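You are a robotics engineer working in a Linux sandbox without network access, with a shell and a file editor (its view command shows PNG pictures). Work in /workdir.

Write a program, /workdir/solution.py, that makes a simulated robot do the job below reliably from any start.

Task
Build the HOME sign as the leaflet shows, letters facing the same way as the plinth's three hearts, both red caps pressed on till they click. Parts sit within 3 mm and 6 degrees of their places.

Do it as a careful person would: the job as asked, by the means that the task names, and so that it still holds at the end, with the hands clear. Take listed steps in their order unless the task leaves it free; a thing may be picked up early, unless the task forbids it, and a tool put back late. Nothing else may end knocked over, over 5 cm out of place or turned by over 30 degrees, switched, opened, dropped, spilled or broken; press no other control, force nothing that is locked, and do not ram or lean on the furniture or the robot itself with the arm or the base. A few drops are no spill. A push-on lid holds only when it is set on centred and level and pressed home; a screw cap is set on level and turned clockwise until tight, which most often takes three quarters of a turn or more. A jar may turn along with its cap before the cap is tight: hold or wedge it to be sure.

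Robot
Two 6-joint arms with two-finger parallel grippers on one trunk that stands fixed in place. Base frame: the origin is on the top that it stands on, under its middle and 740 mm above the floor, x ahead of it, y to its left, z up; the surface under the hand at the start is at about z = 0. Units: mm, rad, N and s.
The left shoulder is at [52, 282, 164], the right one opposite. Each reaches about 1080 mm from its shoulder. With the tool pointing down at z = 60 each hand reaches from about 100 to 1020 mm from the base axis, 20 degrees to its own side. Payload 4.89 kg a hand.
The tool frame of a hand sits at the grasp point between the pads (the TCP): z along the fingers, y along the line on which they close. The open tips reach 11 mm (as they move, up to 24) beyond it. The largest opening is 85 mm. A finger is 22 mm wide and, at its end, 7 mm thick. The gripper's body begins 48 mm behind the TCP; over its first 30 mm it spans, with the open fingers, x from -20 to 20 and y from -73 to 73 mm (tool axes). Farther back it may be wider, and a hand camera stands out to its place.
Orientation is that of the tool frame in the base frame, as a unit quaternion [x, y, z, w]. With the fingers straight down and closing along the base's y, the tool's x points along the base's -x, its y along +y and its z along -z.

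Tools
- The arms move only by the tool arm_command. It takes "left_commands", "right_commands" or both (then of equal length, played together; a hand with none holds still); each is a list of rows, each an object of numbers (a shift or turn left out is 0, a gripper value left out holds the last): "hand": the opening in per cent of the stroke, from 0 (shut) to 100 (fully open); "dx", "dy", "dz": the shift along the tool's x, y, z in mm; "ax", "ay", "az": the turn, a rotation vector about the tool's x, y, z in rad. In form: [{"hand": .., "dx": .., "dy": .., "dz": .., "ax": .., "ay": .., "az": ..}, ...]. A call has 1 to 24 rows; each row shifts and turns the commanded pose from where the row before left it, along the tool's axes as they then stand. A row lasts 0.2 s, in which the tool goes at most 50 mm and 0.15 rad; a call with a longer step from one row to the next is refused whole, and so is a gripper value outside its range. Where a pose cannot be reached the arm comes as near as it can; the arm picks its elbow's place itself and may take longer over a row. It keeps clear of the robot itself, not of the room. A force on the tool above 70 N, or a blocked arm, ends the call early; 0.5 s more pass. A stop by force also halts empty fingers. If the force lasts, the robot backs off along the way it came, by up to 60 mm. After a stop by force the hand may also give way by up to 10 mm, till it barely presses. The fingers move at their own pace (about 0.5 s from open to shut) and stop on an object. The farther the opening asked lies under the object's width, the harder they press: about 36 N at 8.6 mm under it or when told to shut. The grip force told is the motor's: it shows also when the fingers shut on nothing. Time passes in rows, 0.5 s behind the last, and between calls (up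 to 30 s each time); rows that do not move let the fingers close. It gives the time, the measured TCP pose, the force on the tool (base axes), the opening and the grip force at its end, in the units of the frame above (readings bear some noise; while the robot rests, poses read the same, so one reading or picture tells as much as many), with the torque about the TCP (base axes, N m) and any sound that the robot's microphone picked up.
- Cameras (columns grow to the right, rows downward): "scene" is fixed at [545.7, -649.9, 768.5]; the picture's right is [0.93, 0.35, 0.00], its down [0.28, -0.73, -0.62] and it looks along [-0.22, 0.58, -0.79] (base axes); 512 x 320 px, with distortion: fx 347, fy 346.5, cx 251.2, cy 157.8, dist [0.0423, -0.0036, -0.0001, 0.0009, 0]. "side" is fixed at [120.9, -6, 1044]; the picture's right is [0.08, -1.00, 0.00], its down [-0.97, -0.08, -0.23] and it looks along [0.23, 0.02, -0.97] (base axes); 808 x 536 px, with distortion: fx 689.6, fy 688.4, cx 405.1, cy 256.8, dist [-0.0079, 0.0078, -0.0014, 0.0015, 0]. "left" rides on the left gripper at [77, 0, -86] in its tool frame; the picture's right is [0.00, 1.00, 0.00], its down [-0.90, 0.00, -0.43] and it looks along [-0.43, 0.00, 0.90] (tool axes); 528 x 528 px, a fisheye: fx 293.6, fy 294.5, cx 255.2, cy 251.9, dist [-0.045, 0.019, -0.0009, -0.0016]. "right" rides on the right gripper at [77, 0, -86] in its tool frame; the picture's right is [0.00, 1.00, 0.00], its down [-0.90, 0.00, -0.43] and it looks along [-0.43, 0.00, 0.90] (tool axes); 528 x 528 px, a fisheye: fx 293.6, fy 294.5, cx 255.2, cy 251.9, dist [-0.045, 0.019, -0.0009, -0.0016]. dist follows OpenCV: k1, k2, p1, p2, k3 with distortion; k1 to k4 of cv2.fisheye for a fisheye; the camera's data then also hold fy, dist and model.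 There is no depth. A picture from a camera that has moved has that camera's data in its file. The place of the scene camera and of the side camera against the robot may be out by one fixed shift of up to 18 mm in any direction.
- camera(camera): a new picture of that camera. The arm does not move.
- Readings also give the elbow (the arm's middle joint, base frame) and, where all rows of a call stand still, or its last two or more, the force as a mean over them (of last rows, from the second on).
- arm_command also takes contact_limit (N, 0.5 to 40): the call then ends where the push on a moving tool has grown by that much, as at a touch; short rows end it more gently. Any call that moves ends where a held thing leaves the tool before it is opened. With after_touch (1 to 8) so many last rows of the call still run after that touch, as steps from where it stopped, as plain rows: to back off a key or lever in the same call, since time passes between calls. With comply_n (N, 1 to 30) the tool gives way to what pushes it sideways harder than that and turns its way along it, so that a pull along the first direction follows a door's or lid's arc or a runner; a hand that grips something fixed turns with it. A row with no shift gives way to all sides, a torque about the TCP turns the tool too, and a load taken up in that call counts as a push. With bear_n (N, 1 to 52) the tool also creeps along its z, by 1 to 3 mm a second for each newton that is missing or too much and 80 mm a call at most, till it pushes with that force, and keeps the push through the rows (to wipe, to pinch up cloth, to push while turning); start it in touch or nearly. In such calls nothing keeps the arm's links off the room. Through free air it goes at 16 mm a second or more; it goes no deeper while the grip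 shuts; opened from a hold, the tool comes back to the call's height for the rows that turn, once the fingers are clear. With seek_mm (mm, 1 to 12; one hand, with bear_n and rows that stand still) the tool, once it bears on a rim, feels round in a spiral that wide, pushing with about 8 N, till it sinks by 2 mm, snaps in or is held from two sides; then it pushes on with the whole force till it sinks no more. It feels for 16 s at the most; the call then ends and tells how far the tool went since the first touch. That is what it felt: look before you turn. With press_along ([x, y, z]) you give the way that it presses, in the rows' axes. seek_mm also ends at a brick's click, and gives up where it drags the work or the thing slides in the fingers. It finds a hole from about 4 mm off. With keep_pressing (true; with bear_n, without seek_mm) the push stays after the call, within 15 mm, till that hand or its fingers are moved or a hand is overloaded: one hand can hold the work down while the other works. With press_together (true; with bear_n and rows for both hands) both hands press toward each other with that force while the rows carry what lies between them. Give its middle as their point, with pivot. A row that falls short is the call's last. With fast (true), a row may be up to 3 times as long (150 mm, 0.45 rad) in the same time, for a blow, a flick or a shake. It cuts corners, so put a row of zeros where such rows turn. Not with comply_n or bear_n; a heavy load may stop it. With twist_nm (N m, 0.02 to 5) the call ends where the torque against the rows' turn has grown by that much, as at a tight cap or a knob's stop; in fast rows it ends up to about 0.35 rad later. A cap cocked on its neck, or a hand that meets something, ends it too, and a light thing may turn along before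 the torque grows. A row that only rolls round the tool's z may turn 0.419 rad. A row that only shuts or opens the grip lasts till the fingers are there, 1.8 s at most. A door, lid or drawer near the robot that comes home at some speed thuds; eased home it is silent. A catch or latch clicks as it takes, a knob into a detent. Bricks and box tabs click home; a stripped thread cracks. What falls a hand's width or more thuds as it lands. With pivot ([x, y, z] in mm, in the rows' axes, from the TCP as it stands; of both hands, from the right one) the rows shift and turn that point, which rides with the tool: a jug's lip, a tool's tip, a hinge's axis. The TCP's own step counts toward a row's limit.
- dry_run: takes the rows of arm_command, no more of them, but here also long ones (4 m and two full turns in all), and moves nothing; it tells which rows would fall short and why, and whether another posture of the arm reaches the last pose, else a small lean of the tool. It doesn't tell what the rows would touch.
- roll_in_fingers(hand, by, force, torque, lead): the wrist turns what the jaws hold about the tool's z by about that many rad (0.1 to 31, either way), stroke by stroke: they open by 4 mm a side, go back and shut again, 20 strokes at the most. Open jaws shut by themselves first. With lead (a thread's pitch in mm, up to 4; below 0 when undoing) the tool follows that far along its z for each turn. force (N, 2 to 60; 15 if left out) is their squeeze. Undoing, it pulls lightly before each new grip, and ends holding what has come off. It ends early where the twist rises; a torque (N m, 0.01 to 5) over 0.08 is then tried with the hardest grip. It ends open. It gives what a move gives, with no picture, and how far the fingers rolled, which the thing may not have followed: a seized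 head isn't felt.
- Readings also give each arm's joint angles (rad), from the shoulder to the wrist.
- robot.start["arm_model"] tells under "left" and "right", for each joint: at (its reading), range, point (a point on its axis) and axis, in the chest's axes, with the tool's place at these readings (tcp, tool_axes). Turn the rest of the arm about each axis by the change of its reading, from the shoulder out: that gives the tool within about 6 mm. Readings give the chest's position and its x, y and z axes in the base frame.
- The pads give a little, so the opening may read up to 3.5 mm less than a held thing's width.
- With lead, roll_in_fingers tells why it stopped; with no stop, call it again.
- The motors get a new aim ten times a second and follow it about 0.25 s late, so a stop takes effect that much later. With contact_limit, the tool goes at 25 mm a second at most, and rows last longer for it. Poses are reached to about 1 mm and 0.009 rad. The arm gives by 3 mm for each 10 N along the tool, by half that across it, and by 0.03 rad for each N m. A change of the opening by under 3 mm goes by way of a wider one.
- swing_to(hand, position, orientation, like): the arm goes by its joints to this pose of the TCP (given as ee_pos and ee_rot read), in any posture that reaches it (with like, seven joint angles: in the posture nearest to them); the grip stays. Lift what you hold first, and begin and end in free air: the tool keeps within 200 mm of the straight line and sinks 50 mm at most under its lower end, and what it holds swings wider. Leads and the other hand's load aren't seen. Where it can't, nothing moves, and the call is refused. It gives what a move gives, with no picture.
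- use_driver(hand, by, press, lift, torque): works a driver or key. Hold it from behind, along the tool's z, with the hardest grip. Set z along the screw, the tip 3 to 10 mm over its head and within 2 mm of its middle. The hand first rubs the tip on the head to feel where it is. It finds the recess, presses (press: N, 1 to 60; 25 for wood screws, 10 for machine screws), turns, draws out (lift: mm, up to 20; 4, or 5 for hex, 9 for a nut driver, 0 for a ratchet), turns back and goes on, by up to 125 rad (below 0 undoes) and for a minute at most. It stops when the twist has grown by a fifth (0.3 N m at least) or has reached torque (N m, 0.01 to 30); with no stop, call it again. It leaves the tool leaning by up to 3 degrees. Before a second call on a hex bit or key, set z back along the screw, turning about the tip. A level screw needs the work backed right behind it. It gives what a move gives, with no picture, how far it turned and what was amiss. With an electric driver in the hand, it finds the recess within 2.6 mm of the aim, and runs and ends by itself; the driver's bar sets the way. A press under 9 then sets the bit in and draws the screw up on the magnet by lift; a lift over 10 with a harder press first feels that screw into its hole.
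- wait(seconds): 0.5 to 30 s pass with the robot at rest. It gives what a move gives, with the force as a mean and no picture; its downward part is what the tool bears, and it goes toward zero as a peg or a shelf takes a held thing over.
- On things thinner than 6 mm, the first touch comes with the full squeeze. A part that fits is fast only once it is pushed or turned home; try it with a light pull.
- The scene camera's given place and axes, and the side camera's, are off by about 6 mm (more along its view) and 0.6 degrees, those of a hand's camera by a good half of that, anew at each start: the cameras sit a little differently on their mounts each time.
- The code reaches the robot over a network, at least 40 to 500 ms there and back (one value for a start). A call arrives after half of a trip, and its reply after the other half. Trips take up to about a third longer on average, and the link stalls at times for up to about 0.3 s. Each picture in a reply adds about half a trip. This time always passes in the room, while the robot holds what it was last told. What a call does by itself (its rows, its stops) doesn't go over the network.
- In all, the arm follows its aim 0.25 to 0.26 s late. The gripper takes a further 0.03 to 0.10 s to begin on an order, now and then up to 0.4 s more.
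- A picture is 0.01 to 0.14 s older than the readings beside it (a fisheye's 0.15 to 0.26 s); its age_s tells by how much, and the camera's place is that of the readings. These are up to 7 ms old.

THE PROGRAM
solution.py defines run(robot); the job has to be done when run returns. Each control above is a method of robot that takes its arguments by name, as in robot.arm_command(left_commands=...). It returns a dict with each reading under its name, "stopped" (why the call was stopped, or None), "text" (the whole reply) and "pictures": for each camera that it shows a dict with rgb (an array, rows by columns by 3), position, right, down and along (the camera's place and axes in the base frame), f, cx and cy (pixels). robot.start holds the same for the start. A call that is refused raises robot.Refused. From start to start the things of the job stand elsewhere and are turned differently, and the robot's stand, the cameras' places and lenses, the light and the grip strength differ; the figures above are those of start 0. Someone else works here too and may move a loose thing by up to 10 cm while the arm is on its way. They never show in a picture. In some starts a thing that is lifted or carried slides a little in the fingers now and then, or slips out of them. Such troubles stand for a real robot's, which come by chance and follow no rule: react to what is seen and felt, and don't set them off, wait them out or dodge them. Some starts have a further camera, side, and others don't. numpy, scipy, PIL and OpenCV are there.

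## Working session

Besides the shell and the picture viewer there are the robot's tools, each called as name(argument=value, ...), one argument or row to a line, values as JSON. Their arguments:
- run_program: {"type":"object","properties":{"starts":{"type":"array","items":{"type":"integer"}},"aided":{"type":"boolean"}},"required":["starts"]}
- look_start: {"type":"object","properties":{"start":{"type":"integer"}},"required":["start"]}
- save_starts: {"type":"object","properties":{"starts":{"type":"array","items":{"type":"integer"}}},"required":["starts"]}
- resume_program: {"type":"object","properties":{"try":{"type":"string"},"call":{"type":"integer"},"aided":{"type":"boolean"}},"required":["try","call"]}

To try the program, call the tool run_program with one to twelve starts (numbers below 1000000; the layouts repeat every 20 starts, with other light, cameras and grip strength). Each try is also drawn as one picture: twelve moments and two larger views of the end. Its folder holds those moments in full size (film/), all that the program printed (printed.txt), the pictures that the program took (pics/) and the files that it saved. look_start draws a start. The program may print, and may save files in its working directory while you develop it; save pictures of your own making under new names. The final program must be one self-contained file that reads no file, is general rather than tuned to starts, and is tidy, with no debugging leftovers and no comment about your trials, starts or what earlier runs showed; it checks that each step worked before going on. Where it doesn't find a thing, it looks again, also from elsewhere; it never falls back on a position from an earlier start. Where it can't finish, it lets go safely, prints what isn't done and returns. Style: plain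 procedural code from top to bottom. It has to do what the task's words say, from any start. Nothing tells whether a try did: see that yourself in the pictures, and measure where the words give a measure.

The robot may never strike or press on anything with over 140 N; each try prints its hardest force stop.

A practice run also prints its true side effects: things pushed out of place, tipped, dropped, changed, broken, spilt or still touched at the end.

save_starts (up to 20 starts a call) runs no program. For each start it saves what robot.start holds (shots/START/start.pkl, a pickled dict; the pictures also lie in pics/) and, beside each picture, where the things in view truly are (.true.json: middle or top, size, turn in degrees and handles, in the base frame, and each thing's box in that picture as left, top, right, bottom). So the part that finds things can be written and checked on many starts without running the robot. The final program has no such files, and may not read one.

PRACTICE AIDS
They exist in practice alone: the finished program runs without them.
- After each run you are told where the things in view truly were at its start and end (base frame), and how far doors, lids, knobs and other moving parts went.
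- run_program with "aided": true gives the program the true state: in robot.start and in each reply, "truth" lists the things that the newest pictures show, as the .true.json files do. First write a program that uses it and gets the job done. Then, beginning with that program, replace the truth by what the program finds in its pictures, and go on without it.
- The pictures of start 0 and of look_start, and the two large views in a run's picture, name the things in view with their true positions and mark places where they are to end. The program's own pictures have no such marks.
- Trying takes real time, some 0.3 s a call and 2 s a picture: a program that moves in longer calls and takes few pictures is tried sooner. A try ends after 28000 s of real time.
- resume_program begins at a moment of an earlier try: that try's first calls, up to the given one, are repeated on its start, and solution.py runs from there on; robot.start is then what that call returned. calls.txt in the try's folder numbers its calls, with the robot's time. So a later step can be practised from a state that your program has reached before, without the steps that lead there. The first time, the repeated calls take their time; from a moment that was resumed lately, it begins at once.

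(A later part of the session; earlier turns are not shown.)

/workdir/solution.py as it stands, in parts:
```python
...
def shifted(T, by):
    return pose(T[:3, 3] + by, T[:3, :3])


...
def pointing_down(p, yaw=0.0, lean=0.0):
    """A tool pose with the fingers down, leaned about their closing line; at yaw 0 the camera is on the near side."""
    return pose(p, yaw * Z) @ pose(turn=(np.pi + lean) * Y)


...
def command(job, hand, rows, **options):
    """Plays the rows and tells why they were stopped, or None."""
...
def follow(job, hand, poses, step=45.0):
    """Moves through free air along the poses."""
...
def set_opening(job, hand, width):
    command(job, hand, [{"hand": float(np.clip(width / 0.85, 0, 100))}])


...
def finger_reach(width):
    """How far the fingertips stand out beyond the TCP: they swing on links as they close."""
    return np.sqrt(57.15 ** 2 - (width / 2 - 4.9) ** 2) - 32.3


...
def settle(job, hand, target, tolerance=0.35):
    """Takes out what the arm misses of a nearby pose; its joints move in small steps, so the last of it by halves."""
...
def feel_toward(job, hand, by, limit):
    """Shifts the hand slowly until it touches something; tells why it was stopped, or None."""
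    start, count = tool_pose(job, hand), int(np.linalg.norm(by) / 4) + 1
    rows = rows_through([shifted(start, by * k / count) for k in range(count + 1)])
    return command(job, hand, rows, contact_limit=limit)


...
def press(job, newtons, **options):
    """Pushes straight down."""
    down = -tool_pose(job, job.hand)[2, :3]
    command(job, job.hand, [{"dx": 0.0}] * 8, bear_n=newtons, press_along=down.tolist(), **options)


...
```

```bash
cd /workdir; sed -n 1420,1750p solution.py
```

```text
        raise Trouble("the plinth has moved")
    return job.things["plinth"]


def line_up(job, seat):
    """Brings the held part just over its dowels, by eye; returns the seat's pose."""
    hand, name = job.hand, job.held
    rise = dowel_tip(seat[0, 3] if name in BLOCKS else 78) + HALF[kind_of(name)][2] - seat[2, 3] + 4
    for _ in range(5):
        check_hold(job)
        view = picture(job, hand)
        measure_grip(job, view)
        goal = track_plinth(job, view) @ seat
        if not can_set_down(job, hand, goal, shifted(job.grip, GRIP_PLAY * Z), job.width, obstacles(job)):
            raise Trouble(f"the {name} has slid too far in the fingers")
        target = shifted(goal, rise * Z) @ inverse(job.grip)
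        distance, angle = apart(tool_pose(job, hand), target)
        settle(job, hand, target)
        if distance < 1.4 and angle < 0.02:
            return goal
    raise Trouble(f"the {name} does not come to rest over its dowel")


def height_over(job, goal):
    return places(job)[job.held][2, 3] - goal[2, 3]


def press(job, newtons, **options):
    """Pushes straight down."""
    down = -tool_pose(job, job.hand)[2, :3]
    command(job, job.hand, [{"dx": 0.0}] * 8, bear_n=newtons, press_along=down.tolist(), **options)


def insert(job, goal):
    """Lowers the held part onto its dowels until it is seated, a cap until it clicks, and lets go."""
    hand, name = job.hand, job.held
    seat = inverse(job.things["plinth"]) @ goal
    go(job, hand, shifted(goal, (CARRY_HEIGHT + HALF[kind_of(name)][2] - goal[2, 3]) * Z) @ inverse(job.grip))
    for tries_left in (1, 0):
        goal = line_up(job, seat)
        job.clicked, start = False, height_over(job, goal)
        feel_toward(job, hand, -(start + 3) * Z, 8)
        if height_over(job, goal) <= 3 or job.clicked or not tries_left:
            break
        lift(job, hand, start - height_over(job, goal) + 4)
    if height_over(job, goal) > 3 and job.chances < 2:   # feeling round may drag the plinth, so it comes late
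        press(job, 8, seek_mm=3.5)
    check_hold(job)
    if not -2 < height_over(job, goal) < 3 and not job.clicked:
        job.studied.discard("plinth")
        raise Trouble(f"the {name} did not go onto its dowel")
    for newtons in (11, 15) if name in CAPS else ():
        if not job.clicked:
            press(job, newtons)
    job.seated[name] = seat
    if len(job.seated) == len(PARTS):   # the finished sign is looked over once more
        job.doubtful.update(BLOCKS)
    spring = let_go(job)
    job.snapped[name] = job.clicked
    if name in CAPS and job.clicked and spring < 0.4:   # a hand that springs up pulls the cap along
        job.doubtful.discard(name)
    else:
        check_seat(job, name)


def sits(name, T, goal):
    """Whether a part at T is in its place."""
    distance, angle = apart(T, goal)
    return distance < 2.2 and (angle < 0.06 or name in CAPS and T[2, 2] > 0.9)


def check_seat(job, name):
    """Looks whether a part sits in its place; if not, it counts as lying about again."""
    view, seat = picture(job, job.hand), job.seated.pop(name)
    job.things[name] = job.things["plinth"] @ seat
    goal = track_plinth(job, view) @ seat
    job.things[name] = fit(job, name, goal, [view], (1, 1, 1, 0.01, 0.01, 0.1))
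    if evidence(job, name, job.things[name], view).edges < 0.5 or not sits(name, job.things[name], goal):
        job.studied.discard("plinth")
        raise Trouble(f"the {name} does not sit in its place")
    del job.things[name]
    job.seated[name] = seat


def proofread(job):
    """Reads the seated letters from the front; a block that doesn't read right counts as lying about again."""
    letters = [(x + dx, -26, z) for x in BLOCKS.values() for dx in (-20, 0, 20) for z in (22, 57)]
    fronts = ((hand, tool) for hand, tool in viewpoints(job, "plinth", HANDS, [], 0, letters)
              if (inverse(job.things["plinth"]) @ tool @ CAMERA_MOUNT)[1, 3] < -130)
    job.proofread = True
    if not any(try_going(job, hand, tool) for hand, tool in itertools.islice(fronts, 12)):
        raise Trouble("no hand gets a view of the letters")
    view = picture(job, job.hand)
    track_plinth(job, view)
    for name in BLOCKS:
        expected = places(job)[name]
        T = read_faces(job, name, expected, [view])[0]
        upright = T[2, 2] > 0.7 or name == "H block"   # an H reads the same upside down
        if T[:3, 1] @ expected[:3, 1] < 0.7 or not upright:
            job.things[name] = T
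            del job.seated[name]


def hover(job, name, tools):
    """Brings a hand over one of these tool poses, given in a seated part's frame; returns that one."""
    T = places(job)[name]
    for hand, tool in itertools.product(sorted(HANDS, key=lambda hand: reach_cost(job, hand, T[:3, 3])), tools):
        if room(job, hand, T @ tool, 68, obstacles(job, name)) > 1:
            if try_going(job, hand, T @ shifted(tool, 65 * Z), [T @ tool]):
                return tool
    raise Trouble(f"no hand has a way to the {name}")


def press_cap(job, name):
    """Presses a cap that may not be fully home on its dowel down with the shut fingertips."""
    top = (HALF["cap"][2] + finger_reach(0)) * Z
    tool = hover(job, name, [pointing_down(top, yaw) for yaw in np.arange(8) * np.pi / 4])
    check_seat(job, name)
    set_opening(job, job.hand, 0)
    settle(job, job.hand, places(job)[name] @ shifted(tool, 8 * Z), 0.6)
    job.clicked = job.snapped.get(name, False)
    feel_toward(job, job.hand, -14 * Z, 6)
    for newtons in (15, 25, 35):
        press(job, newtons)
        if job.clicked:
            break
    job.doubtful.discard(name)
    lift(job, job.hand, 40)
    set_opening(job, job.hand, 85)
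    if not job.clicked:
        print(f"the {name} is pressed down hard, but no click was heard")


def square_up(job, name):
    """Looks at a seated block again and, unless it is seen to be square, squeezes it square from front and back."""
    job.doubtful.discard(name)
    survey(job, PARTS)
    width = 2 * HALF["block"][1]
    ways = itertools.product((0, 0.3, -0.3, 0.55, -0.55), (0, np.pi))
    tool = hover(job, name, [pointing_down(4 * Z, yaw, lean) @ pose(-finger_reach(width) * Z) for lean, yaw in ways])
    view = picture(job, job.hand)
    goal = track_plinth(job, view) @ job.seated[name]
    spread = (0.5, 0.5, 0.5, 0.005, 0.005, 0.1)
    options = [fit(job, name, goal @ pose(turn=yaw * Z), [view], spread) for yaw in (0, 0.15, -0.15, 0.35, -0.35)]
    T = max(options, key=lambda T: merit(job, name, T, [view]))
    if evidence(job, name, T, view).edges > 0.55 and sits(name, T, goal):
        return
    set_opening(job, job.hand, 68)
    settle(job, job.hand, goal @ shifted(tool, 30 * Z), 0.5)
    if feel_toward(job, job.hand, -30 * Z, 6):
        raise Trouble(f"the fingers met something on their way to the {name}")
    settle(job, job.hand, goal @ tool, 0.4)
    set_opening(job, job.hand, 0)
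    askew = opening(job, job.hand) > width + 1.3
    set_opening(job, job.hand, 68)
    lift(job, job.hand, 65)
    set_opening(job, job.hand, 85)
    if askew:
        job.doubtful.add(name)
        raise Trouble(f"the {name} stays askew")


# ---------------------------------------------------------------- the job

MOST_EFFORT = 56   # steps and troubles spent on one part before giving up


def next_parts(job):
    """The parts of the leaflet's first unfinished step."""
    for step in (BLOCKS, ["rail"], CAPS):
        todo = [name for name in step if name not in job.seated or name in job.doubtful]
        if todo:
            return todo
    return []


def approach(job, name, up, most_lean, goals_for):
    """Brings a hand over a thing, with the best grip for which there is also a goal; returns that plan, or None."""
    refused = [plan for plan in job.missed if apart(plan.place, job.things[name])[0] < 12]

    def promising(plan):
        alike = [other for other in refused if other.hand == plan.hand and other.tool[:3, 2] @ plan.tool[:3, 2] > 0.995]
        return len(alike) < 3 and all(apart(other.tool, plan.tool)[1] > 0.3 for other in alike)

    for plan in itertools.islice(filter(promising, grip_options(job, name, job.things[name], up, most_lean)), 300):
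        goals = list(itertools.islice(goals_for(plan), 4))
        if not goals:
            continue
        use_hand(job, plan.hand)
        if first_reachable(job, plan.hand, goals, plan.grip) is not None:
            set_opening(job, plan.hand, plan.width + 2 * plan.gap)
            nearer = shifted(plan.tool, -4 * outward(plan.tool))   # the arm should not be at its very limit
            if try_going(job, plan.hand, plan.tool @ pose(-50 * Z), [nearer, shifted(nearer, 25 * Z)]):
                return plan
        refused.append(plan)
        if len(refused) > 30:
            break
    return None


def fetch(job, name):
    """Takes a part up for its seat or, where it lies too awkwardly for that, to put it down in a better way."""
    study(job, name)
    T = job.things[name]
    if name in job.studied:
        for seat in free_seats(job, name):
            if sits(name, T, job.things["plinth"] @ seat):
                del job.things[name]
                job.seated[name] = seat
                return
        up = np.sign(T[2, 2]) * Z if name == "rail" else Z
        plan = approach(job, name, up, 0.6,
                        lambda p: [] if p.slight else usable_seats(job, p.hand, name, p.grip, p.width, p.tool))
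        if plan:
            return pick(job, name, plan, chances=4)
    for up in turns_to_make(name, T):
        spots = functools.cache(lambda hand: good_spots(job, hand, name, T, up))
        plan = approach(job, name, up, MOST_LEAN,
                        lambda p: usable_spots(job, p.hand, name, p.grip, p.width, spots(p.hand)))
        if plan:
            return pick(job, name, plan, chances=0)
    job.missed = []
    raise Trouble(f"no hand gets a grip on the {name}")


def deliver(job):
    """Seats the held part if it can be; otherwise puts it down, to take it anew."""
    hand, goal = job.hand, None
    if job.chances > 0:
        job.chances -= 1
        goals = usable_seats(job, hand, job.held, shifted(job.grip, GRIP_PLAY * Z), job.width, tool_pose(job, hand))
        goal = first_reachable(job, hand, goals, job.grip)
    if goal is None:
        put_down(job)
    else:
        insert(job, goal)


def get_ready(job):
    """Makes sure of the cameras, the things on the table and the way the plinth faces."""
    if "leaflet" not in job.things:
        first_look(job)
    survey(job, ["plinth"])
    for hand in sorted(set(HANDS) - job.calibrated, key=lambda hand: hand != job.hand):
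        views = calibrate(job, hand)
        for stop in lookouts(hand)[:2]:
            if try_going(job, hand, stop):
                look(job, hand)
        if len(job.calibrated) == len(HANDS):
            survey(job, PARTS)
            study(job, "plinth", views)
    if "plinth" not in job.studied:
        study(job, "plinth")
    if "plinth" not in job.studied:
        raise Trouble("the plinth's hearts are not to be seen")
    job.heading = job.things["plinth"][:3, 0]


def advance(job, name):
    """Does the next thing that the sign needs, on the way to seating this part."""
    get_ready(job)
    if job.held:
        deliver(job)
    elif name in job.seated:
        (press_cap if name in CAPS else square_up)(job, name)
    elif name == "rail" and not job.proofread:
        proofread(job)
    else:
        survey(job, [name])
        fetch(job, name)


def recover(job):
    """After a trouble: up into free air, with the part if it is still held, and a new look."""
    hand = job.hand
    job.reading = job.robot.wait(seconds=1.5)
    if job.held and opening(job, hand) < job.width - 5:
        job.held = None
        job.doubtful.update(set(BLOCKS) & set(job.seated))   # what falls may knock them askew
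    if not job.held and tool_pose(job, hand)[2, 3] < 130 and opening(job, hand) > 5:
        set_opening(job, hand, opening(job, hand) + 4)
    lift(job, hand, max(0, 190 - tool_pose(job, hand)[2, 3]))
    if not job.held:
        set_opening(job, hand, 85)
    look(job, hand)


def lower_and_let_go(job):
    feel_toward(job, job.hand, -tool_pose(job, job.hand)[2, 3] * Z, 4)
    let_go(job)


def attempt(step, job, *arguments):
    """Runs a step and tells whether it went without trouble."""
    try:
        step(job, *arguments)
        return True
    except Trouble as trouble:
        print(trouble)
        return False


def run(robot):
    job = SimpleNamespace(robot=robot, reading=robot.start, arm=read_arm(robot.start), hand="right", clicked=False,
                          white={}, views={}, mount={hand: np.eye(4) for hand in HANDS}, calibrated=set(),
                          things={}, studied=set(), heading=np.zeros(3), seated={}, doubtful=set(CAPS),
                          held=None, grip=None, width=None, ups=[], chances=0, missed=[], snapped={}, proofread=False)
    effort, troubles_in_a_row = dict.fromkeys(PARTS, 0), 0
    while next_parts(job):
        name = job.held or min(next_parts(job), key=lambda part: effort[part] // (MOST_EFFORT // 4))
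        if effort[name] >= MOST_EFFORT + 4 * bool(job.held):
            break
        troubles_in_a_row = 0 if attempt(advance, job, name) else troubles_in_a_row + 1
        effort[name] += 1 + troubles_in_a_row
        if troubles_in_a_row:
            attempt(recover, job)
        if troubles_in_a_row > 1:
            attempt(go, job, job.hand, ready_pose(job.hand))
    for step in (put_down, lower_and_let_go):
        if job.held:
            attempt(step, job)
    attempt(go, job, job.hand, ready_pose(job.hand))
    undone = [name for name in PARTS if name not in job.seated or name in job.doubtful]
    print(f"not done: {', '.join(undone)} not in place" if undone else "the sign is built")
```

```bash
cd /workdir; cp solution.py w/final_034.py; cp -r w/src w/src_034; awk 'length>120' solution.py | wc -l; cat w/res.py
```

```text
0
import sys,glob,re
for d in sorted(glob.glob('/workdir/runs/%s_start*'%sys.argv[1])):
    L=open(d+'/log.txt').read().split('\n')
    print(d.split('/')[-1],[l for l in L if 'END' in l][-1:], 'seeks',sum('seek_mm' in l for l in L),'put_downs',sum('> put_down' in l for l in L),'dry',sum('dry:' in l for l in L),'snaps',sum('snap' in l for l in L))
    for i,l in enumerate(L):
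        if ('TROUBLE' in l and 'test drop' not in l) or 'Error' in l or 'TEST DROP' in l: print('    %d:'%(i+1),l.strip()[:230])
```

run_program(
  starts=[230,231,232,233,234,235,236,237,238,239,240,241],
)

```text
start 230: the program ran to its end; ended at 688 s after 491 calls; force stops 0; side effects: none; picture: runs/034_start230/film.png
truly, at the start (base frame, mm): sign plinth middle [214.0, -90.0, 50.0], turned 50.0 degrees; black letter block middle [398.0, 4.0, 22.0], turned -126.0 degrees; white letter block middle [330.0, 243.0, 27.0], turned -63.0 degrees; blue letter block middle [406.0, -161.0, 22.0], turned -93.0 degrees; purple letter block middle [222.0, 126.0, 27.0], turned -177.0 degrees; sign rail middle [333.0, -356.0, 17.0], turned -151.0 degrees; red dowel cap middle [280.0, -460.0, 15.0], turned 94.0 degrees; red dowel cap middle [208.0, -425.0, 15.0], turned -110.0 degrees; sign leaflet middle [589.0, -82.0, 133.0], turned -90.0 degrees; rail tray middle [311.0, -381.0, 8.0], turned -88.0 degrees; letter tray middle [303.0, 222.0, 8.0], turned -94.0 degrees
truly, at the end (base frame, mm): sign plinth middle [215.0, -90.0, 50.0], turned 50.0 degrees; black letter block middle [165.0, -149.0, 56.0], turned 50.0 degrees; white letter block middle [198.0, -110.0, 56.0], turned 50.0 degrees; blue letter block middle [232.0, -70.0, 56.0], turned 50.0 degrees; purple letter block middle [265.0, -30.0, 56.0], turned 50.0 degrees; sign rail middle [215.0, -90.0, 84.0], turned -130.0 degrees; red dowel cap middle [265.0, -30.0, 101.0], turned 135.0 degrees; red dowel cap middle [165.0, -150.0, 101.0], turned -115.0 degrees; letter tray middle [303.0, 222.0, 8.0], turned -94.0 degrees; sign leaflet middle [589.0, -82.0, 133.0], turned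 -90.0 degrees
the right hand was stopped: stopped in row 9 (right hand): the held thing left the tool; the commanded pose is now the measured one
the sign is built

start 231: the program ran to its end; ended at 741 s after 495 calls; force stops 0; side effects: none; picture: runs/034_start231/film.png
truly, at the start (base frame, mm): sign plinth middle [145.0, -220.0, 50.0], turned 141.0 degrees; black letter block middle [436.0, 159.0, 27.0], turned 90.0 degrees; white letter block middle [452.0, 6.0, 27.0], turned -173.0 degrees; blue letter block middle [435.0, -125.0, 22.0], turned 156.0 degrees; purple letter block middle [222.0, 49.0, 27.0], turned 155.0 degrees; sign rail middle [342.0, -484.0, 19.0], turned 160.0 degrees; red dowel cap middle [341.0, -324.0, 10.0], turned 1.0 degrees; red dowel cap middle [445.0, -206.0, 10.0], turned 43.0 degrees; sign leaflet middle [643.0, -171.0, 133.0], turned -91.0 degrees; rail tray middle [318.0, -547.0, 8.0], turned -73.0 degrees; letter tray middle [337.0, 99.0, 8.0], turned -99.0 degrees
truly, at the end (base frame, mm): sign plinth middle [145.0, -220.0, 50.0], turned 141.0 degrees; black letter block middle [205.0, -269.0, 56.0], turned 141.0 degrees; white letter block middle [166.0, -237.0, 56.0], turned 141.0 degrees; blue letter block middle [125.0, -203.0, 56.0], turned 141.0 degrees; purple letter block middle [84.0, -172.0, 56.0], turned 141.0 degrees; sign rail middle [145.0, -220.0, 84.0], turned 141.0 degrees; red dowel cap middle [85.0, -171.0, 100.0], turned 3.0 degrees; red dowel cap middle [206.0, -269.0, 101.0], turned 26.0 degrees; sign leaflet middle [643.0, -171.0, 133.0], turned -91.0 degrees; letter tray middle [337.0, 99.0, 8.0], turned -99.0 degrees
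the sign is built

start 232: the program ran to its end; ended at 838 s after 599 calls; force stops 0; side effects: none; picture: runs/034_start232/film.png
truly, at the start (base frame, mm): sign plinth middle [191.0, -100.0, 50.0], turned 121.0 degrees; black letter block middle [372.0, 323.0, 27.0], turned 153.0 degrees; white letter block middle [377.0, 240.0, 27.0], turned 60.0 degrees; blue letter block middle [416.0, -10.0, 22.0], turned 145.0 degrees; purple letter block middle [299.0, 288.0, 27.0], turned -96.0 degrees; sign rail middle [310.0, -395.0, 19.0], turned -90.0 degrees; red dowel cap middle [361.0, -328.0, 15.0], turned 165.0 degrees; red dowel cap middle [357.0, -125.0, 10.0], turned -51.0 degrees; sign leaflet middle [588.0, -105.0, 133.0], turned -90.0 degrees; letter tray middle [298.0, 223.0, 8.0], turned -86.0 degrees; rail tray middle [300.0, -395.0, 8.0], turned -90.0 degrees
truly, at the end (base frame, mm): sign plinth middle [190.0, -100.0, 50.0], turned 120.0 degrees; black letter block middle [229.0, -167.0, 56.0], turned 121.0 degrees; white letter block middle [203.0, -123.0, 56.0], turned 120.0 degrees; blue letter block middle [177.0, -78.0, 56.0], turned 120.0 degrees; purple letter block middle [152.0, -32.0, 56.0], turned 120.0 degrees; sign rail middle [191.0, -100.0, 84.0], turned -60.0 degrees; red dowel cap middle [229.0, -168.0, 101.0], turned 159.0 degrees; red dowel cap middle [151.0, -33.0, 101.0], turned -50.0 degrees; sign leaflet middle [588.0, -105.0, 133.0], turned -90.0 degrees; rail tray middle [300.0, -395.0, 8.0], turned -90.0 degrees
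the left hand did not arrive: stopped in row 10 (left hand): the held thing left the tool; the commanded pose is now the measured one
the left hand was stopped: stopped in row 9 (left hand): the held thing left the tool; the commanded pose is now the measured one
the right hand has no way up
the right hand has no way up
the sign is built

start 233: the program ran to its end; ended at 774 s after 486 calls; force stops 0; side effects: none; picture: runs/034_start233/film.png
truly, at the start (base frame, mm): sign plinth middle [376.0, -133.0, 50.0], turned 153.0 degrees; black letter block middle [455.0, 245.0, 27.0], turned 174.0 degrees; white letter block middle [383.0, 226.0, 27.0], turned 90.0 degrees; blue letter block middle [257.0, 112.0, 27.0], turned -19.0 degrees; purple letter block middle [286.0, 224.0, 27.0], turned 169.0 degrees; sign rail middle [411.0, -365.0, 18.0], turned -143.0 degrees; red dowel cap middle [209.0, -134.0, 10.0], turned 136.0 degrees; red dowel cap middle [179.0, -399.0, 10.0], turned 7.0 degrees; sign leaflet middle [638.0, -105.0, 133.0], turned -90.0 degrees; letter tray middle [339.0, 235.0, 8.0], turned -78.0 degrees; rail tray middle [359.0, -393.0, 8.0], turned -92.0 degrees
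truly, at the end (base frame, mm): sign plinth middle [376.0, -133.0, 50.0], turned 153.0 degrees; black letter block middle [445.0, -168.0, 56.0], turned 153.0 degrees; white letter block middle [399.0, -145.0, 56.0], turned 153.0 degrees; blue letter block middle [353.0, -122.0, 56.0], turned 153.0 degrees; purple letter block middle [306.0, -97.0, 56.0], turned 153.0 degrees; sign rail middle [377.0, -133.0, 84.0], turned 153.0 degrees; red dowel cap middle [307.0, -98.0, 102.0], turned 135.0 degrees; red dowel cap middle [445.0, -168.0, 101.0], turned -67.0 degrees; sign leaflet middle [638.0, -105.0, 133.0], turned -90.0 degrees; rail tray middle [359.0, -393.0, 8.0], turned -92.0 degrees
the sign is built

start 234: the program ran to its end; ended at 580 s after 418 calls; force stops 0; side effects: none; picture: runs/034_start234/film.png
truly, at the start (base frame, mm): sign plinth middle [265.0, -105.0, 50.0], turned -90.0 degrees; black letter block middle [160.0, -89.0, 22.0], turned 107.0 degrees; white letter block middle [429.0, -99.0, 22.0], turned 1.0 degrees; blue letter block middle [145.0, -2.0, 22.0], turned 82.0 degrees; purple letter block middle [262.0, 289.0, 27.0], turned 86.0 degrees; sign rail middle [322.0, -400.0, 19.0], turned -90.0 degrees; red dowel cap middle [187.0, -215.0, 10.0], turned -7.0 degrees; red dowel cap middle [282.0, -507.0, 15.0], turned -160.0 degrees; sign leaflet middle [588.0, -105.0, 133.0], turned -90.0 degrees; rail tray middle [312.0, -400.0, 8.0], turned -90.0 degrees; letter tray middle [276.0, 202.0, 8.0], turned -90.0 degrees
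truly, at the end (base frame, mm): sign plinth middle [265.0, -105.0, 50.0], turned -90.0 degrees; black letter block middle [265.0, -27.0, 56.0], turned -90.0 degrees; white letter block middle [265.0, -79.0, 56.0], turned -90.0 degrees; blue letter block middle [265.0, -131.0, 56.0], turned -90.0 degrees; purple letter block middle [265.0, -183.0, 56.0], turned -90.0 degrees; sign rail middle [265.0, -104.0, 84.0], turned -90.0 degrees; red dowel cap middle [265.0, -27.0, 101.0], turned -7.0 degrees; red dowel cap middle [265.0, -183.0, 101.0], turned -157.0 degrees; sign leaflet middle [588.0, -105.0, 133.0], turned -90.0 degrees; rail tray middle [312.0, -400.0, 8.0], turned -90.0 degrees
the sign is built

start 235: the program ran to its end; ended at 604 s after 458 calls; force stops 0; side effects: none; picture: runs/034_start235/film.png
truly, at the start (base frame, mm): sign plinth middle [432.0, -4.0, 50.0], turned 114.0 degrees; black letter block middle [275.0, 124.0, 22.0], turned 146.0 degrees; white letter block middle [282.0, 337.0, 27.0], turned 86.0 degrees; blue letter block middle [157.0, 14.0, 22.0], turned 174.0 degrees; purple letter block middle [456.0, 433.0, 27.0], turned -171.0 degrees; sign rail middle [190.0, -84.0, 6.0], turned 22.0 degrees; red dowel cap middle [225.0, -247.0, 15.0], turned 29.0 degrees; red dowel cap middle [230.0, 64.0, 10.0], turned -79.0 degrees; sign leaflet middle [642.0, -7.0, 133.0], turned -89.0 degrees; letter tray middle [337.0, 325.0, 8.0], turned -85.0 degrees; rail tray middle [350.0, -295.0, 8.0], turned -90.0 degrees
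truly, at the end (base frame, mm): sign plinth middle [432.0, -4.0, 50.0], turned 114.0 degrees; black letter block middle [463.0, -76.0, 56.0], turned 114.0 degrees; white letter block middle [442.0, -28.0, 56.0], turned 114.0 degrees; blue letter block middle [421.0, 20.0, 56.0], turned 114.0 degrees; purple letter block middle [401.0, 67.0, 56.0], turned 114.0 degrees; sign rail middle [432.0, -4.0, 84.0], turned -67.0 degrees; red dowel cap middle [463.0, -75.0, 101.0], turned 29.0 degrees; red dowel cap middle [401.0, 67.0, 101.0], turned -85.0 degrees; letter tray middle [337.0, 325.0, 8.0], turned -85.0 degrees; sign leaflet middle [642.0, -7.0, 133.0], turned -89.0 degrees
the right hand was stopped: stopped in row 9 (right hand): the force on the tool changed by as much as was asked; the commanded pose now lies on the row's line, as far along as the tool got
the sign is built

start 236: the program ran to its end; ended at 647 s after 495 calls; force stops 0; side effects: none; picture: runs/034_start236/film.png
truly, at the start (base frame, mm): sign plinth middle [322.0, 236.0, 50.0], turned -11.0 degrees; black letter block middle [366.0, 128.0, 22.0], turned 20.0 degrees; white letter block middle [402.0, 595.0, 27.0], turned 130.0 degrees; blue letter block middle [354.0, 501.0, 27.0], turned 154.0 degrees; purple letter block middle [266.0, 577.0, 27.0], turned -89.0 degrees; sign rail middle [332.0, -158.0, 19.0], turned -120.0 degrees; red dowel cap middle [265.0, 125.0, 10.0], turned 43.0 degrees; red dowel cap middle [284.0, -30.0, 15.0], turned -2.0 degrees; rail tray middle [312.0, -128.0, 8.0], turned -116.0 degrees; letter tray middle [329.0, 512.0, 8.0], turned -86.0 degrees; sign leaflet middle [642.0, 229.0, 133.0], turned -92.0 degrees
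truly, at the end (base frame, mm): sign plinth middle [322.0, 236.0, 50.0], turned -11.0 degrees; black letter block middle [246.0, 252.0, 56.0], turned -11.0 degrees; white letter block middle [297.0, 241.0, 56.0], turned -11.0 degrees; blue letter block middle [348.0, 232.0, 56.0], turned -12.0 degrees; purple letter block middle [399.0, 221.0, 56.0], turned -11.0 degrees; sign rail middle [323.0, 236.0, 84.0], turned -11.0 degrees; red dowel cap middle [399.0, 221.0, 101.0], turned 46.0 degrees; red dowel cap middle [246.0, 252.0, 101.0], turned -7.0 degrees; sign leaflet middle [642.0, 229.0, 133.0], turned -92.0 degrees; rail tray middle [312.0, -128.0, 8.0], turned -116.0 degrees
the E block is not where it was
the sign is built

start 237: the program ran to its end; ended at 788 s after 518 calls; force stops 0; side effects: none; picture: runs/034_start237/film.png
truly, at the start (base frame, mm): sign plinth middle [243.0, -173.0, 50.0], turned -180.0 degrees; black letter block middle [336.0, 166.0, 27.0], turned -63.0 degrees; white letter block middle [447.0, -222.0, 22.0], turned -72.0 degrees; blue letter block middle [211.0, 184.0, 27.0], turned -28.0 degrees; purple letter block middle [416.0, 209.0, 27.0], turned -18.0 degrees; sign rail middle [378.0, -529.0, 16.0], turned 151.0 degrees; red dowel cap middle [431.0, -157.0, 10.0], turned -116.0 degrees; red dowel cap middle [159.0, -286.0, 10.0], turned -31.0 degrees; sign leaflet middle [646.0, -170.0, 133.0], turned -89.0 degrees; rail tray middle [344.0, -493.0, 8.0], turned -100.0 degrees; letter tray middle [331.0, 122.0, 8.0], turned -80.0 degrees
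truly, at the end (base frame, mm): sign plinth middle [243.0, -172.0, 50.0], turned -180.0 degrees; black letter block middle [321.0, -171.0, 56.0], turned -180.0 degrees; white letter block middle [270.0, -172.0, 56.0], turned -180.0 degrees; blue letter block middle [217.0, -173.0, 56.0], turned -180.0 degrees; purple letter block middle [166.0, -172.0, 56.0], turned -180.0 degrees; sign rail middle [244.0, -172.0, 84.0], turned -180.0 degrees; red dowel cap middle [321.0, -172.0, 101.0], turned -101.0 degrees; red dowel cap middle [165.0, -173.0, 101.0], turned -19.0 degrees; letter tray middle [331.0, 122.0, 8.0], turned -80.0 degrees
the right hand was stopped: stopped in row 9 (right hand): the held thing left the tool; the commanded pose is now the measured one
the sign is built

start 238: the program ran to its end; ended at 572 s after 431 calls; force stops 0; side effects: none; picture: runs/034_start238/film.png
truly, at the start (base frame, mm): sign plinth middle [315.0, -55.0, 50.0], turned -90.0 degrees; black letter block middle [451.0, 293.0, 27.0], turned -79.0 degrees; white letter block middle [200.0, -45.0, 22.0], turned -29.0 degrees; blue letter block middle [431.0, 62.0, 22.0], turned -19.0 degrees; purple letter block middle [393.0, 365.0, 27.0], turned -152.0 degrees; sign rail middle [279.0, -324.0, 11.0], turned -47.0 degrees; red dowel cap middle [456.0, -192.0, 10.0], turned 121.0 degrees; red dowel cap middle [418.0, -427.0, 15.0], turned -178.0 degrees; sign leaflet middle [632.0, -86.0, 133.0], turned -90.0 degrees; letter tray middle [328.0, 284.0, 8.0], turned -78.0 degrees; rail tray middle [336.0, -372.0, 8.0], turned -94.0 degrees
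truly, at the end (base frame, mm): sign plinth middle [315.0, -55.0, 50.0], turned -90.0 degrees; black letter block middle [316.0, 23.0, 56.0], turned -90.0 degrees; white letter block middle [315.0, -29.0, 56.0], turned -90.0 degrees; blue letter block middle [315.0, -80.0, 56.0], turned -90.0 degrees; purple letter block middle [314.0, -133.0, 56.0], turned -90.0 degrees; sign rail middle [315.0, -55.0, 84.0], turned -90.0 degrees; red dowel cap middle [315.0, 23.0, 101.0], turned 125.0 degrees; red dowel cap middle [315.0, -133.0, 101.0], turned 165.0 degrees; sign leaflet middle [632.0, -86.0, 133.0], turned -90.0 degrees; rail tray middle [336.0, -372.0, 8.0], turned -94.0 degrees
the E block is not where it was
the sign is built

start 239: the program ran to its end; ended at 853 s after 626 calls; force stops 0; side effects: none; picture: runs/034_start239/film.png
truly, at the start (base frame, mm): sign plinth middle [320.0, -18.0, 50.0], turned -89.0 degrees; black letter block middle [377.0, 214.0, 27.0], turned -88.0 degrees; white letter block middle [400.0, 289.0, 27.0], turned 85.0 degrees; blue letter block middle [480.0, 64.0, 22.0], turned -44.0 degrees; purple letter block middle [259.0, 359.0, 27.0], turned -117.0 degrees; sign rail middle [144.0, -127.0, 6.0], turned -125.0 degrees; red dowel cap middle [384.0, -395.0, 15.0], turned 20.0 degrees; red dowel cap middle [224.0, 40.0, 10.0], turned 0.0 degrees; sign leaflet middle [640.0, 65.0, 133.0], turned -90.0 degrees; letter tray middle [351.0, 306.0, 8.0], turned -89.0 degrees; rail tray middle [349.0, -324.0, 8.0], turned -83.0 degrees
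truly, at the end (base frame, mm): sign plinth middle [320.0, -18.0, 50.0], turned -89.0 degrees; black letter block middle [319.0, 61.0, 56.0], turned -89.0 degrees; white letter block middle [319.0, 9.0, 56.0], turned -89.0 degrees; blue letter block middle [320.0, -44.0, 56.0], turned -89.0 degrees; purple letter block middle [322.0, -96.0, 56.0], turned -89.0 degrees; sign rail middle [320.0, -18.0, 84.0], turned -89.0 degrees; red dowel cap middle [321.0, -96.0, 101.0], turned 21.0 degrees; red dowel cap middle [318.0, 60.0, 100.0], turned -7.0 degrees; rail tray middle [349.0, -324.0, 8.0], turned -83.0 degrees; sign leaflet middle [640.0, 65.0, 133.0], turned -90.0 degrees
the left hand was stopped: stopped in row 9 (left hand): the held thing left the tool; the commanded pose is now the measured one
the right hand did not arrive: stopped in row 20 (right hand): the held thing left the tool; the commanded pose is now the measured one
the sign is built

start 240: the program ran to its end; ended at 525 s after 406 calls; force stops 0; side effects: none; picture: runs/034_start240/film.png
truly, at the start (base frame, mm): sign plinth middle [315.0, -43.0, 50.0], turned -90.0 degrees; black letter block middle [346.0, 219.0, 27.0], turned -91.0 degrees; white letter block middle [355.0, 322.0, 27.0], turned 76.0 degrees; blue letter block middle [477.0, 31.0, 22.0], turned 43.0 degrees; purple letter block middle [435.0, 158.0, 27.0], turned -37.0 degrees; sign rail middle [379.0, -346.0, 19.0], turned 37.0 degrees; red dowel cap middle [427.0, -69.0, 10.0], turned -30.0 degrees; red dowel cap middle [231.0, -95.0, 10.0], turned 62.0 degrees; sign leaflet middle [639.0, -76.0, 133.0], turned -89.0 degrees; letter tray middle [361.0, 244.0, 8.0], turned -90.0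 degrees
truly, at the end (base frame, mm): sign plinth middle [315.0, -43.0, 50.0], turned -91.0 degrees; black letter block middle [316.0, 35.0, 56.0], turned -91.0 degrees; white letter block middle [315.0, -17.0, 56.0], turned -91.0 degrees; blue letter block middle [314.0, -70.0, 56.0], turned -90.0 degrees; purple letter block middle [313.0, -121.0, 56.0], turned -91.0 degrees; sign rail middle [315.0, -43.0, 84.0], turned 90.0 degrees; red dowel cap middle [315.0, 35.0, 101.0], turned -28.0 degrees; red dowel cap middle [314.0, -121.0, 100.0], turned 61.0 degrees; sign leaflet middle [639.0, -76.0, 133.0], turned -89.0 degrees; rail tray middle [338.0, -386.0, 8.0], turned -100.0 degrees
the sign is built

start 241: the program ran to its end; ended at 758 s after 411 calls; force stops 0; side effects: none; picture: runs/034_start241/film.png
truly, at the start (base frame, mm): sign plinth middle [315.0, -105.0, 50.0], turned -90.0 degrees; black letter block middle [481.0, -136.0, 22.0], turned 18.0 degrees; white letter block middle [358.0, 102.0, 27.0], turned -161.0 degrees; blue letter block middle [216.0, -28.0, 22.0], turned -81.0 degrees; purple letter block middle [230.0, 271.0, 27.0], turned 112.0 degrees; sign rail middle [405.0, -396.0, 19.0], turned 97.0 degrees; red dowel cap middle [235.0, -332.0, 15.0], turned -74.0 degrees; red dowel cap middle [252.0, -423.0, 15.0], turned 140.0 degrees; letter tray middle [350.0, 185.0, 8.0], turned -90.0 degrees; sign leaflet middle [638.0, -105.0, 133.0], turned -90.0 degrees; rail tray middle [358.0, -392.0, 8.0], turned -93.0 degrees
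truly, at the end (base frame, mm): sign plinth middle [379.0, -104.0, 50.0], turned -76.0 degrees; black letter block middle [360.0, -28.0, 56.0], turned -76.0 degrees; white letter block middle [373.0, -78.0, 56.0], turned -76.0 degrees; blue letter block middle [386.0, -129.0, 56.0], turned -76.0 degrees; purple letter block middle [397.0, -180.0, 56.0], turned -76.0 degrees; sign rail middle [379.0, -103.0, 84.0], turned 104.0 degrees; red dowel cap middle [361.0, -28.0, 101.0], turned -68.0 degrees; red dowel cap middle [398.0, -180.0, 101.0], turned 126.0 degrees; sign leaflet middle [638.0, -105.0, 133.0], turned -90.0 degrees; rail tray middle [358.0, -392.0, 8.0], turned -93.0 degrees; letter tray middle [350.0, 185.0, 8.0], turned -90.0 degrees
the sign is built
```

```bash
cd /workdir; ls runs/034_start233; grep -n "heard\|bear_n" runs/034_start233/calls.txt | cut -c1-260 | head -20; head -3 runs/034_start233/calls.txt | cut -c1-300; tail -45 runs/034_start233/calls.txt | cut -c1-200
```

```text
calls.txt
film
film.png
pics
printed.txt
solution.py
1 2.3 s arm_command
2 3.6 s wait
3 3.9 s camera
442 710.9 s arm_command
443 712.1 s wait
444 712.4 s camera
445 715.1 s arm_command
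446 716.4 s wait
447 716.7 s camera
448 718.1 s arm_command
449 719.3 s arm_command
450 720.5 s arm_command
451 722.1 s arm_command
452 724.5 s arm_command
453 726.9 s arm_command
454 729.0 s arm_command
455 731.0 s arm_command
456 732.6 s arm_command
457 733.9 s wait
458 734.1 s camera
459 734.7 s dry_run
460 738.5 s arm_command
461 739.8 s wait
462 740.0 s camera
463 740.6 s dry_run
464 742.4 s arm_command
465 743.7 s wait
466 744.0 s camera
467 744.6 s dry_run
468 746.4 s arm_command
469 747.7 s wait
470 747.9 s camera
471 748.5 s dry_run
472 750.3 s arm_command
473 751.6 s wait
474 751.9 s camera
475 752.5 s dry_run
476 756.9 s arm_command
477 758.2 s wait
478 758.4 s camera
479 760.1 s arm_command
480 763.5 s arm_command
481 765.1 s arm_command
482 767.5 s arm_command
483 769.6 s arm_command
484 771.2 s arm_command
485 771.5 s dry_run
486 773.9 s arm_command
```

View /workdir/runs/034_start241/film.png

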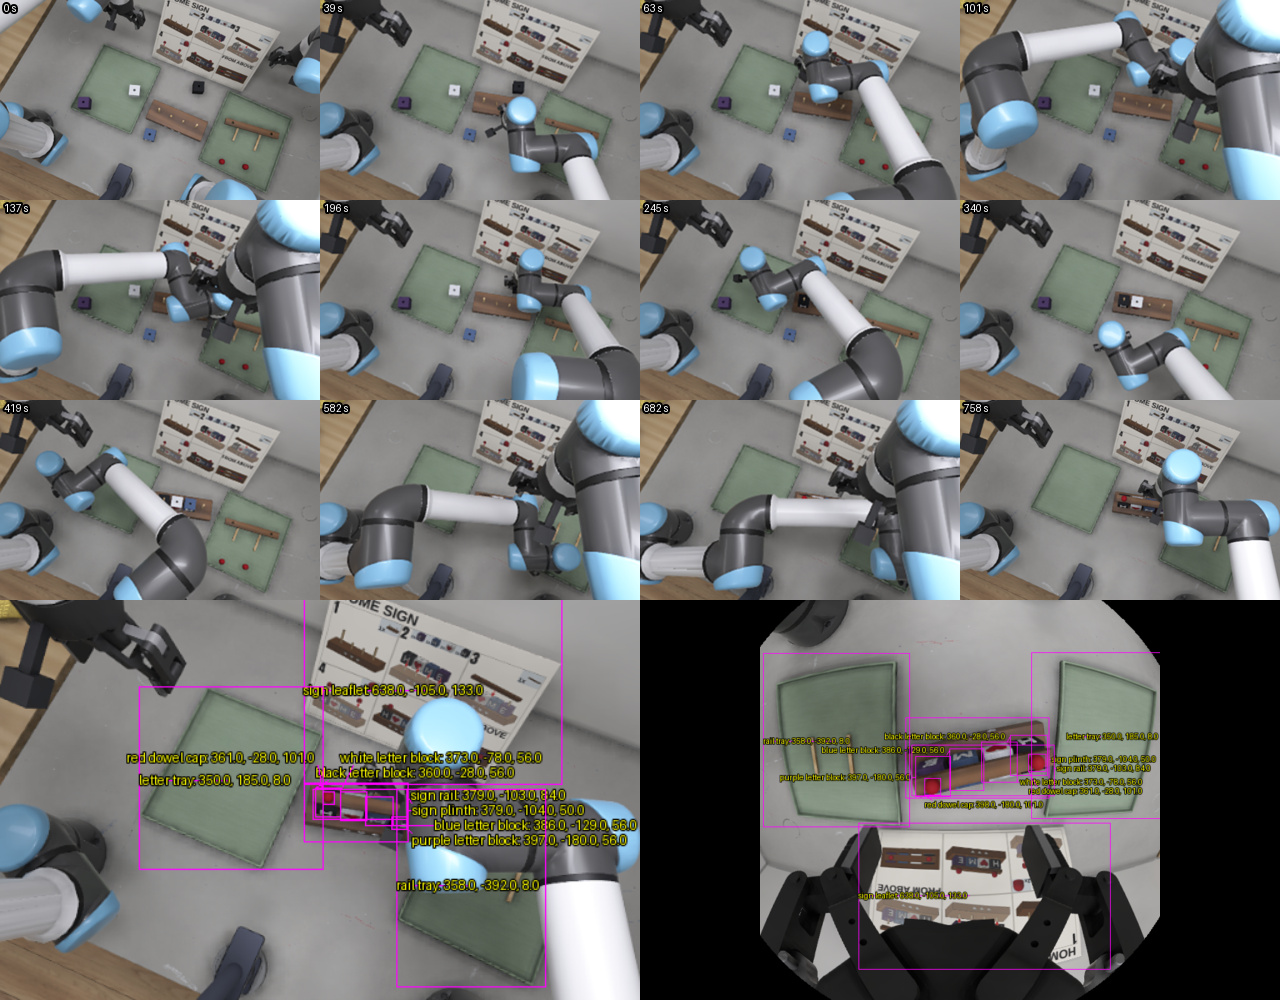

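View /workdir/runs/034_start233/film.png

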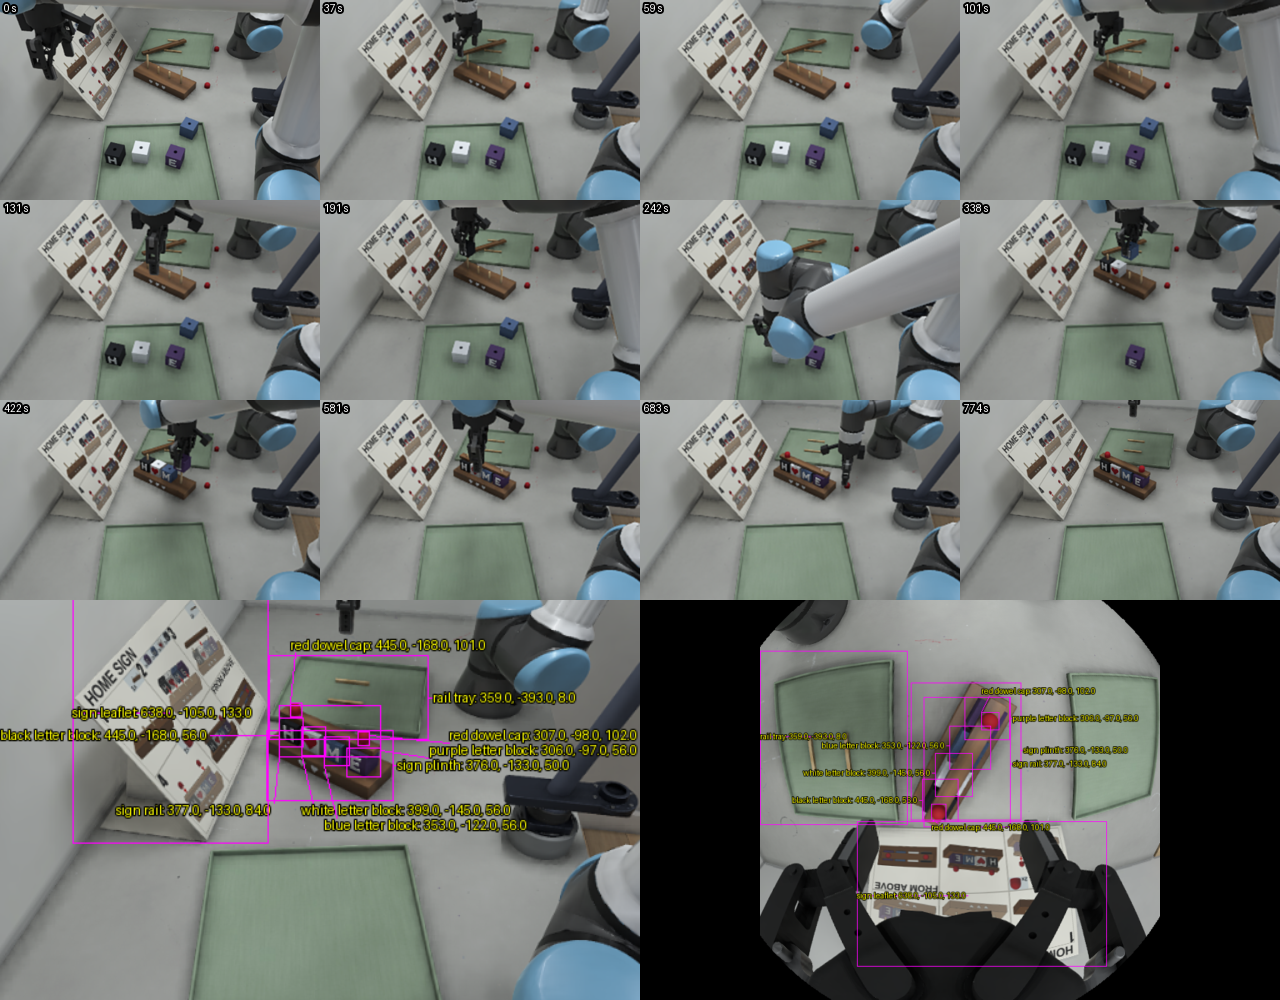

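```bash
cd /workdir; cat > w/pull_test.py <<'EOF'

def run(robot):
    job = SimpleNamespace(robot=robot, reading=robot.wait(seconds=0.5), hand="right", clicked=False, held=None)
    for x, y, z in SPOTS:
        yaw = np.radians(YAW)
        over = pointing_down((x, y, 200), yaw)
        follow(job, "right", [over])
        set_opening(job, "right", 40)
        tool = pointing_down((x, y, z + finger_reach(22) - 7), yaw)
        follow(job, "right", [shifted(tool, 25 * Z)])
        settle(job, "right", shifted(tool, 25 * Z))
        settle(job, "right", tool)
        set_opening(job, "right", 0)
        for k in range(14):
            r = job.reading
            print(x, k, np.round(r["right_ee_pos"][2], 1), np.round(r["right_contact_force"], 1), round(r["right_grip_width"], 1), r["text"].partition("heard:")[2].partition("\n")[0])
            if "pop" in r["text"]: break
            command(job, "right", [{"dz": -0.5}] + [{"dx": 0.0}] * 4)
        set_opening(job, "right", 40)
        follow(job, "right", [over])
EOF
cat w/final_034.py > solution.py; echo "SPOTS=[(307,-98,102),(445,-168,101)]; YAW=-27" >> solution.py; cat w/pull_test.py >> solution.py
```

```text
(no output)
```

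resume_program(
  try="034_start233",
  call=486,
)

```text
start 233: the program ran to its end; ended at 818 s after 29 calls; force stops 0; side effects: none; picture: runs/035_start233/film.png
truly, at the start (base frame, mm): sign plinth middle [376.0, -133.0, 50.0], turned 153.0 degrees; black letter block middle [455.0, 245.0, 27.0], turned 174.0 degrees; white letter block middle [383.0, 226.0, 27.0], turned 90.0 degrees; blue letter block middle [257.0, 112.0, 27.0], turned -19.0 degrees; purple letter block middle [286.0, 224.0, 27.0], turned 169.0 degrees; sign rail middle [411.0, -365.0, 18.0], turned -143.0 degrees; red dowel cap middle [209.0, -134.0, 10.0], turned 136.0 degrees; red dowel cap middle [179.0, -399.0, 10.0], turned 7.0 degrees; sign leaflet middle [638.0, -105.0, 133.0], turned -90.0 degrees; letter tray middle [339.0, 235.0, 8.0], turned -78.0 degrees; rail tray middle [359.0, -393.0, 8.0], turned -92.0 degrees
truly, at the end (base frame, mm): sign plinth middle [376.0, -133.0, 50.0], turned 153.0 degrees; black letter block middle [445.0, -167.0, 56.0], turned 153.0 degrees; white letter block middle [399.0, -145.0, 56.0], turned 153.0 degrees; blue letter block middle [352.0, -122.0, 56.0], turned 153.0 degrees; purple letter block middle [306.0, -97.0, 56.0], turned 153.0 degrees; sign rail middle [376.0, -133.0, 84.0], turned 153.0 degrees; red dowel cap middle [306.0, -98.0, 102.0], turned 136.0 degrees; red dowel cap middle [445.0, -168.0, 102.0], turned -64.0 degrees; sign leaflet middle [638.0, -105.0, 133.0], turned -90.0 degrees; rail tray middle [359.0, -393.0, 8.0], turned -92.0 degrees
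307 0 119.9 [ 1.   1.8 -0.2] 22.1 
307 1 119.9 [0.5 0.9 0.2] 22.1 
307 2 120.8 [-0.4  0.7  0.1] 22.1  pop
445 0 119.0 [-0.7 -1.6  0.2] 21.3 
445 1 119.0 [ 2.2 -1.  -0.1] 21.3 
445 2 120.3 [0.5 1.1 0.4] 21.0  pop
```

```bash
cd /workdir; cat > w/pull_test.py <<'EOF'

def say(job, tag):
    r = job.reading
    print(tag, np.round(r["right_ee_pos"][2], 1), np.round(r["right_contact_force"], 1), round(r["right_grip_width"], 1), r["text"].partition("heard:")[2].partition("\n")[0], (r["stopped"] or "")[:60])

def run(robot):
    job = SimpleNamespace(robot=robot, reading=robot.wait(seconds=0.5), hand="right", clicked=False, held=None)
    for hard, (x, y, z) in zip((False, True), SPOTS):
        yaw = np.radians(YAW)
        over = pointing_down((x, y, 200), yaw)
        follow(job, "right", [over])
        if hard:
            set_opening(job, "right", 0)
            top = pointing_down((x, y, z + 10.5 + finger_reach(0) + 8), yaw)
            follow(job, "right", [top]); settle(job, "right", top)
            feel_toward(job, "right", -14 * Z, 6); say(job, "touch")
            for n in (15, 30, 50):
                press(job, n); say(job, f"press {n}")
            command(job, "right", [{"dz": -10}] * 6); say(job, "up")
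            follow(job, "right", [over])
        set_opening(job, "right", 40)
        tool = pointing_down((x, y, z + finger_reach(22) - 7), yaw)
        follow(job, "right", [shifted(tool, 25 * Z)])
        settle(job, "right", shifted(tool, 25 * Z))
        settle(job, "right", tool)
        set_opening(job, "right", 0); say(job, "gripped")
        for n in (1, 2, 3, 4, 6):
            command(job, "right", [{"dx": 0.0}] * 6, bear_n=n, press_along=[0, 0, -1]); say(job, f"pull {n}")
            if "pop" in job.reading["text"]: break
        set_opening(job, "right", 40)
        command(job, "right", [{"dz": -10}] * 6)
EOF
cat w/final_034.py > solution.py; echo "SPOTS=[(307,-98,102),(445,-168,101)]; YAW=-27" >> solution.py; cat w/pull_test.py >> solution.py
```

```text
(no output)
```

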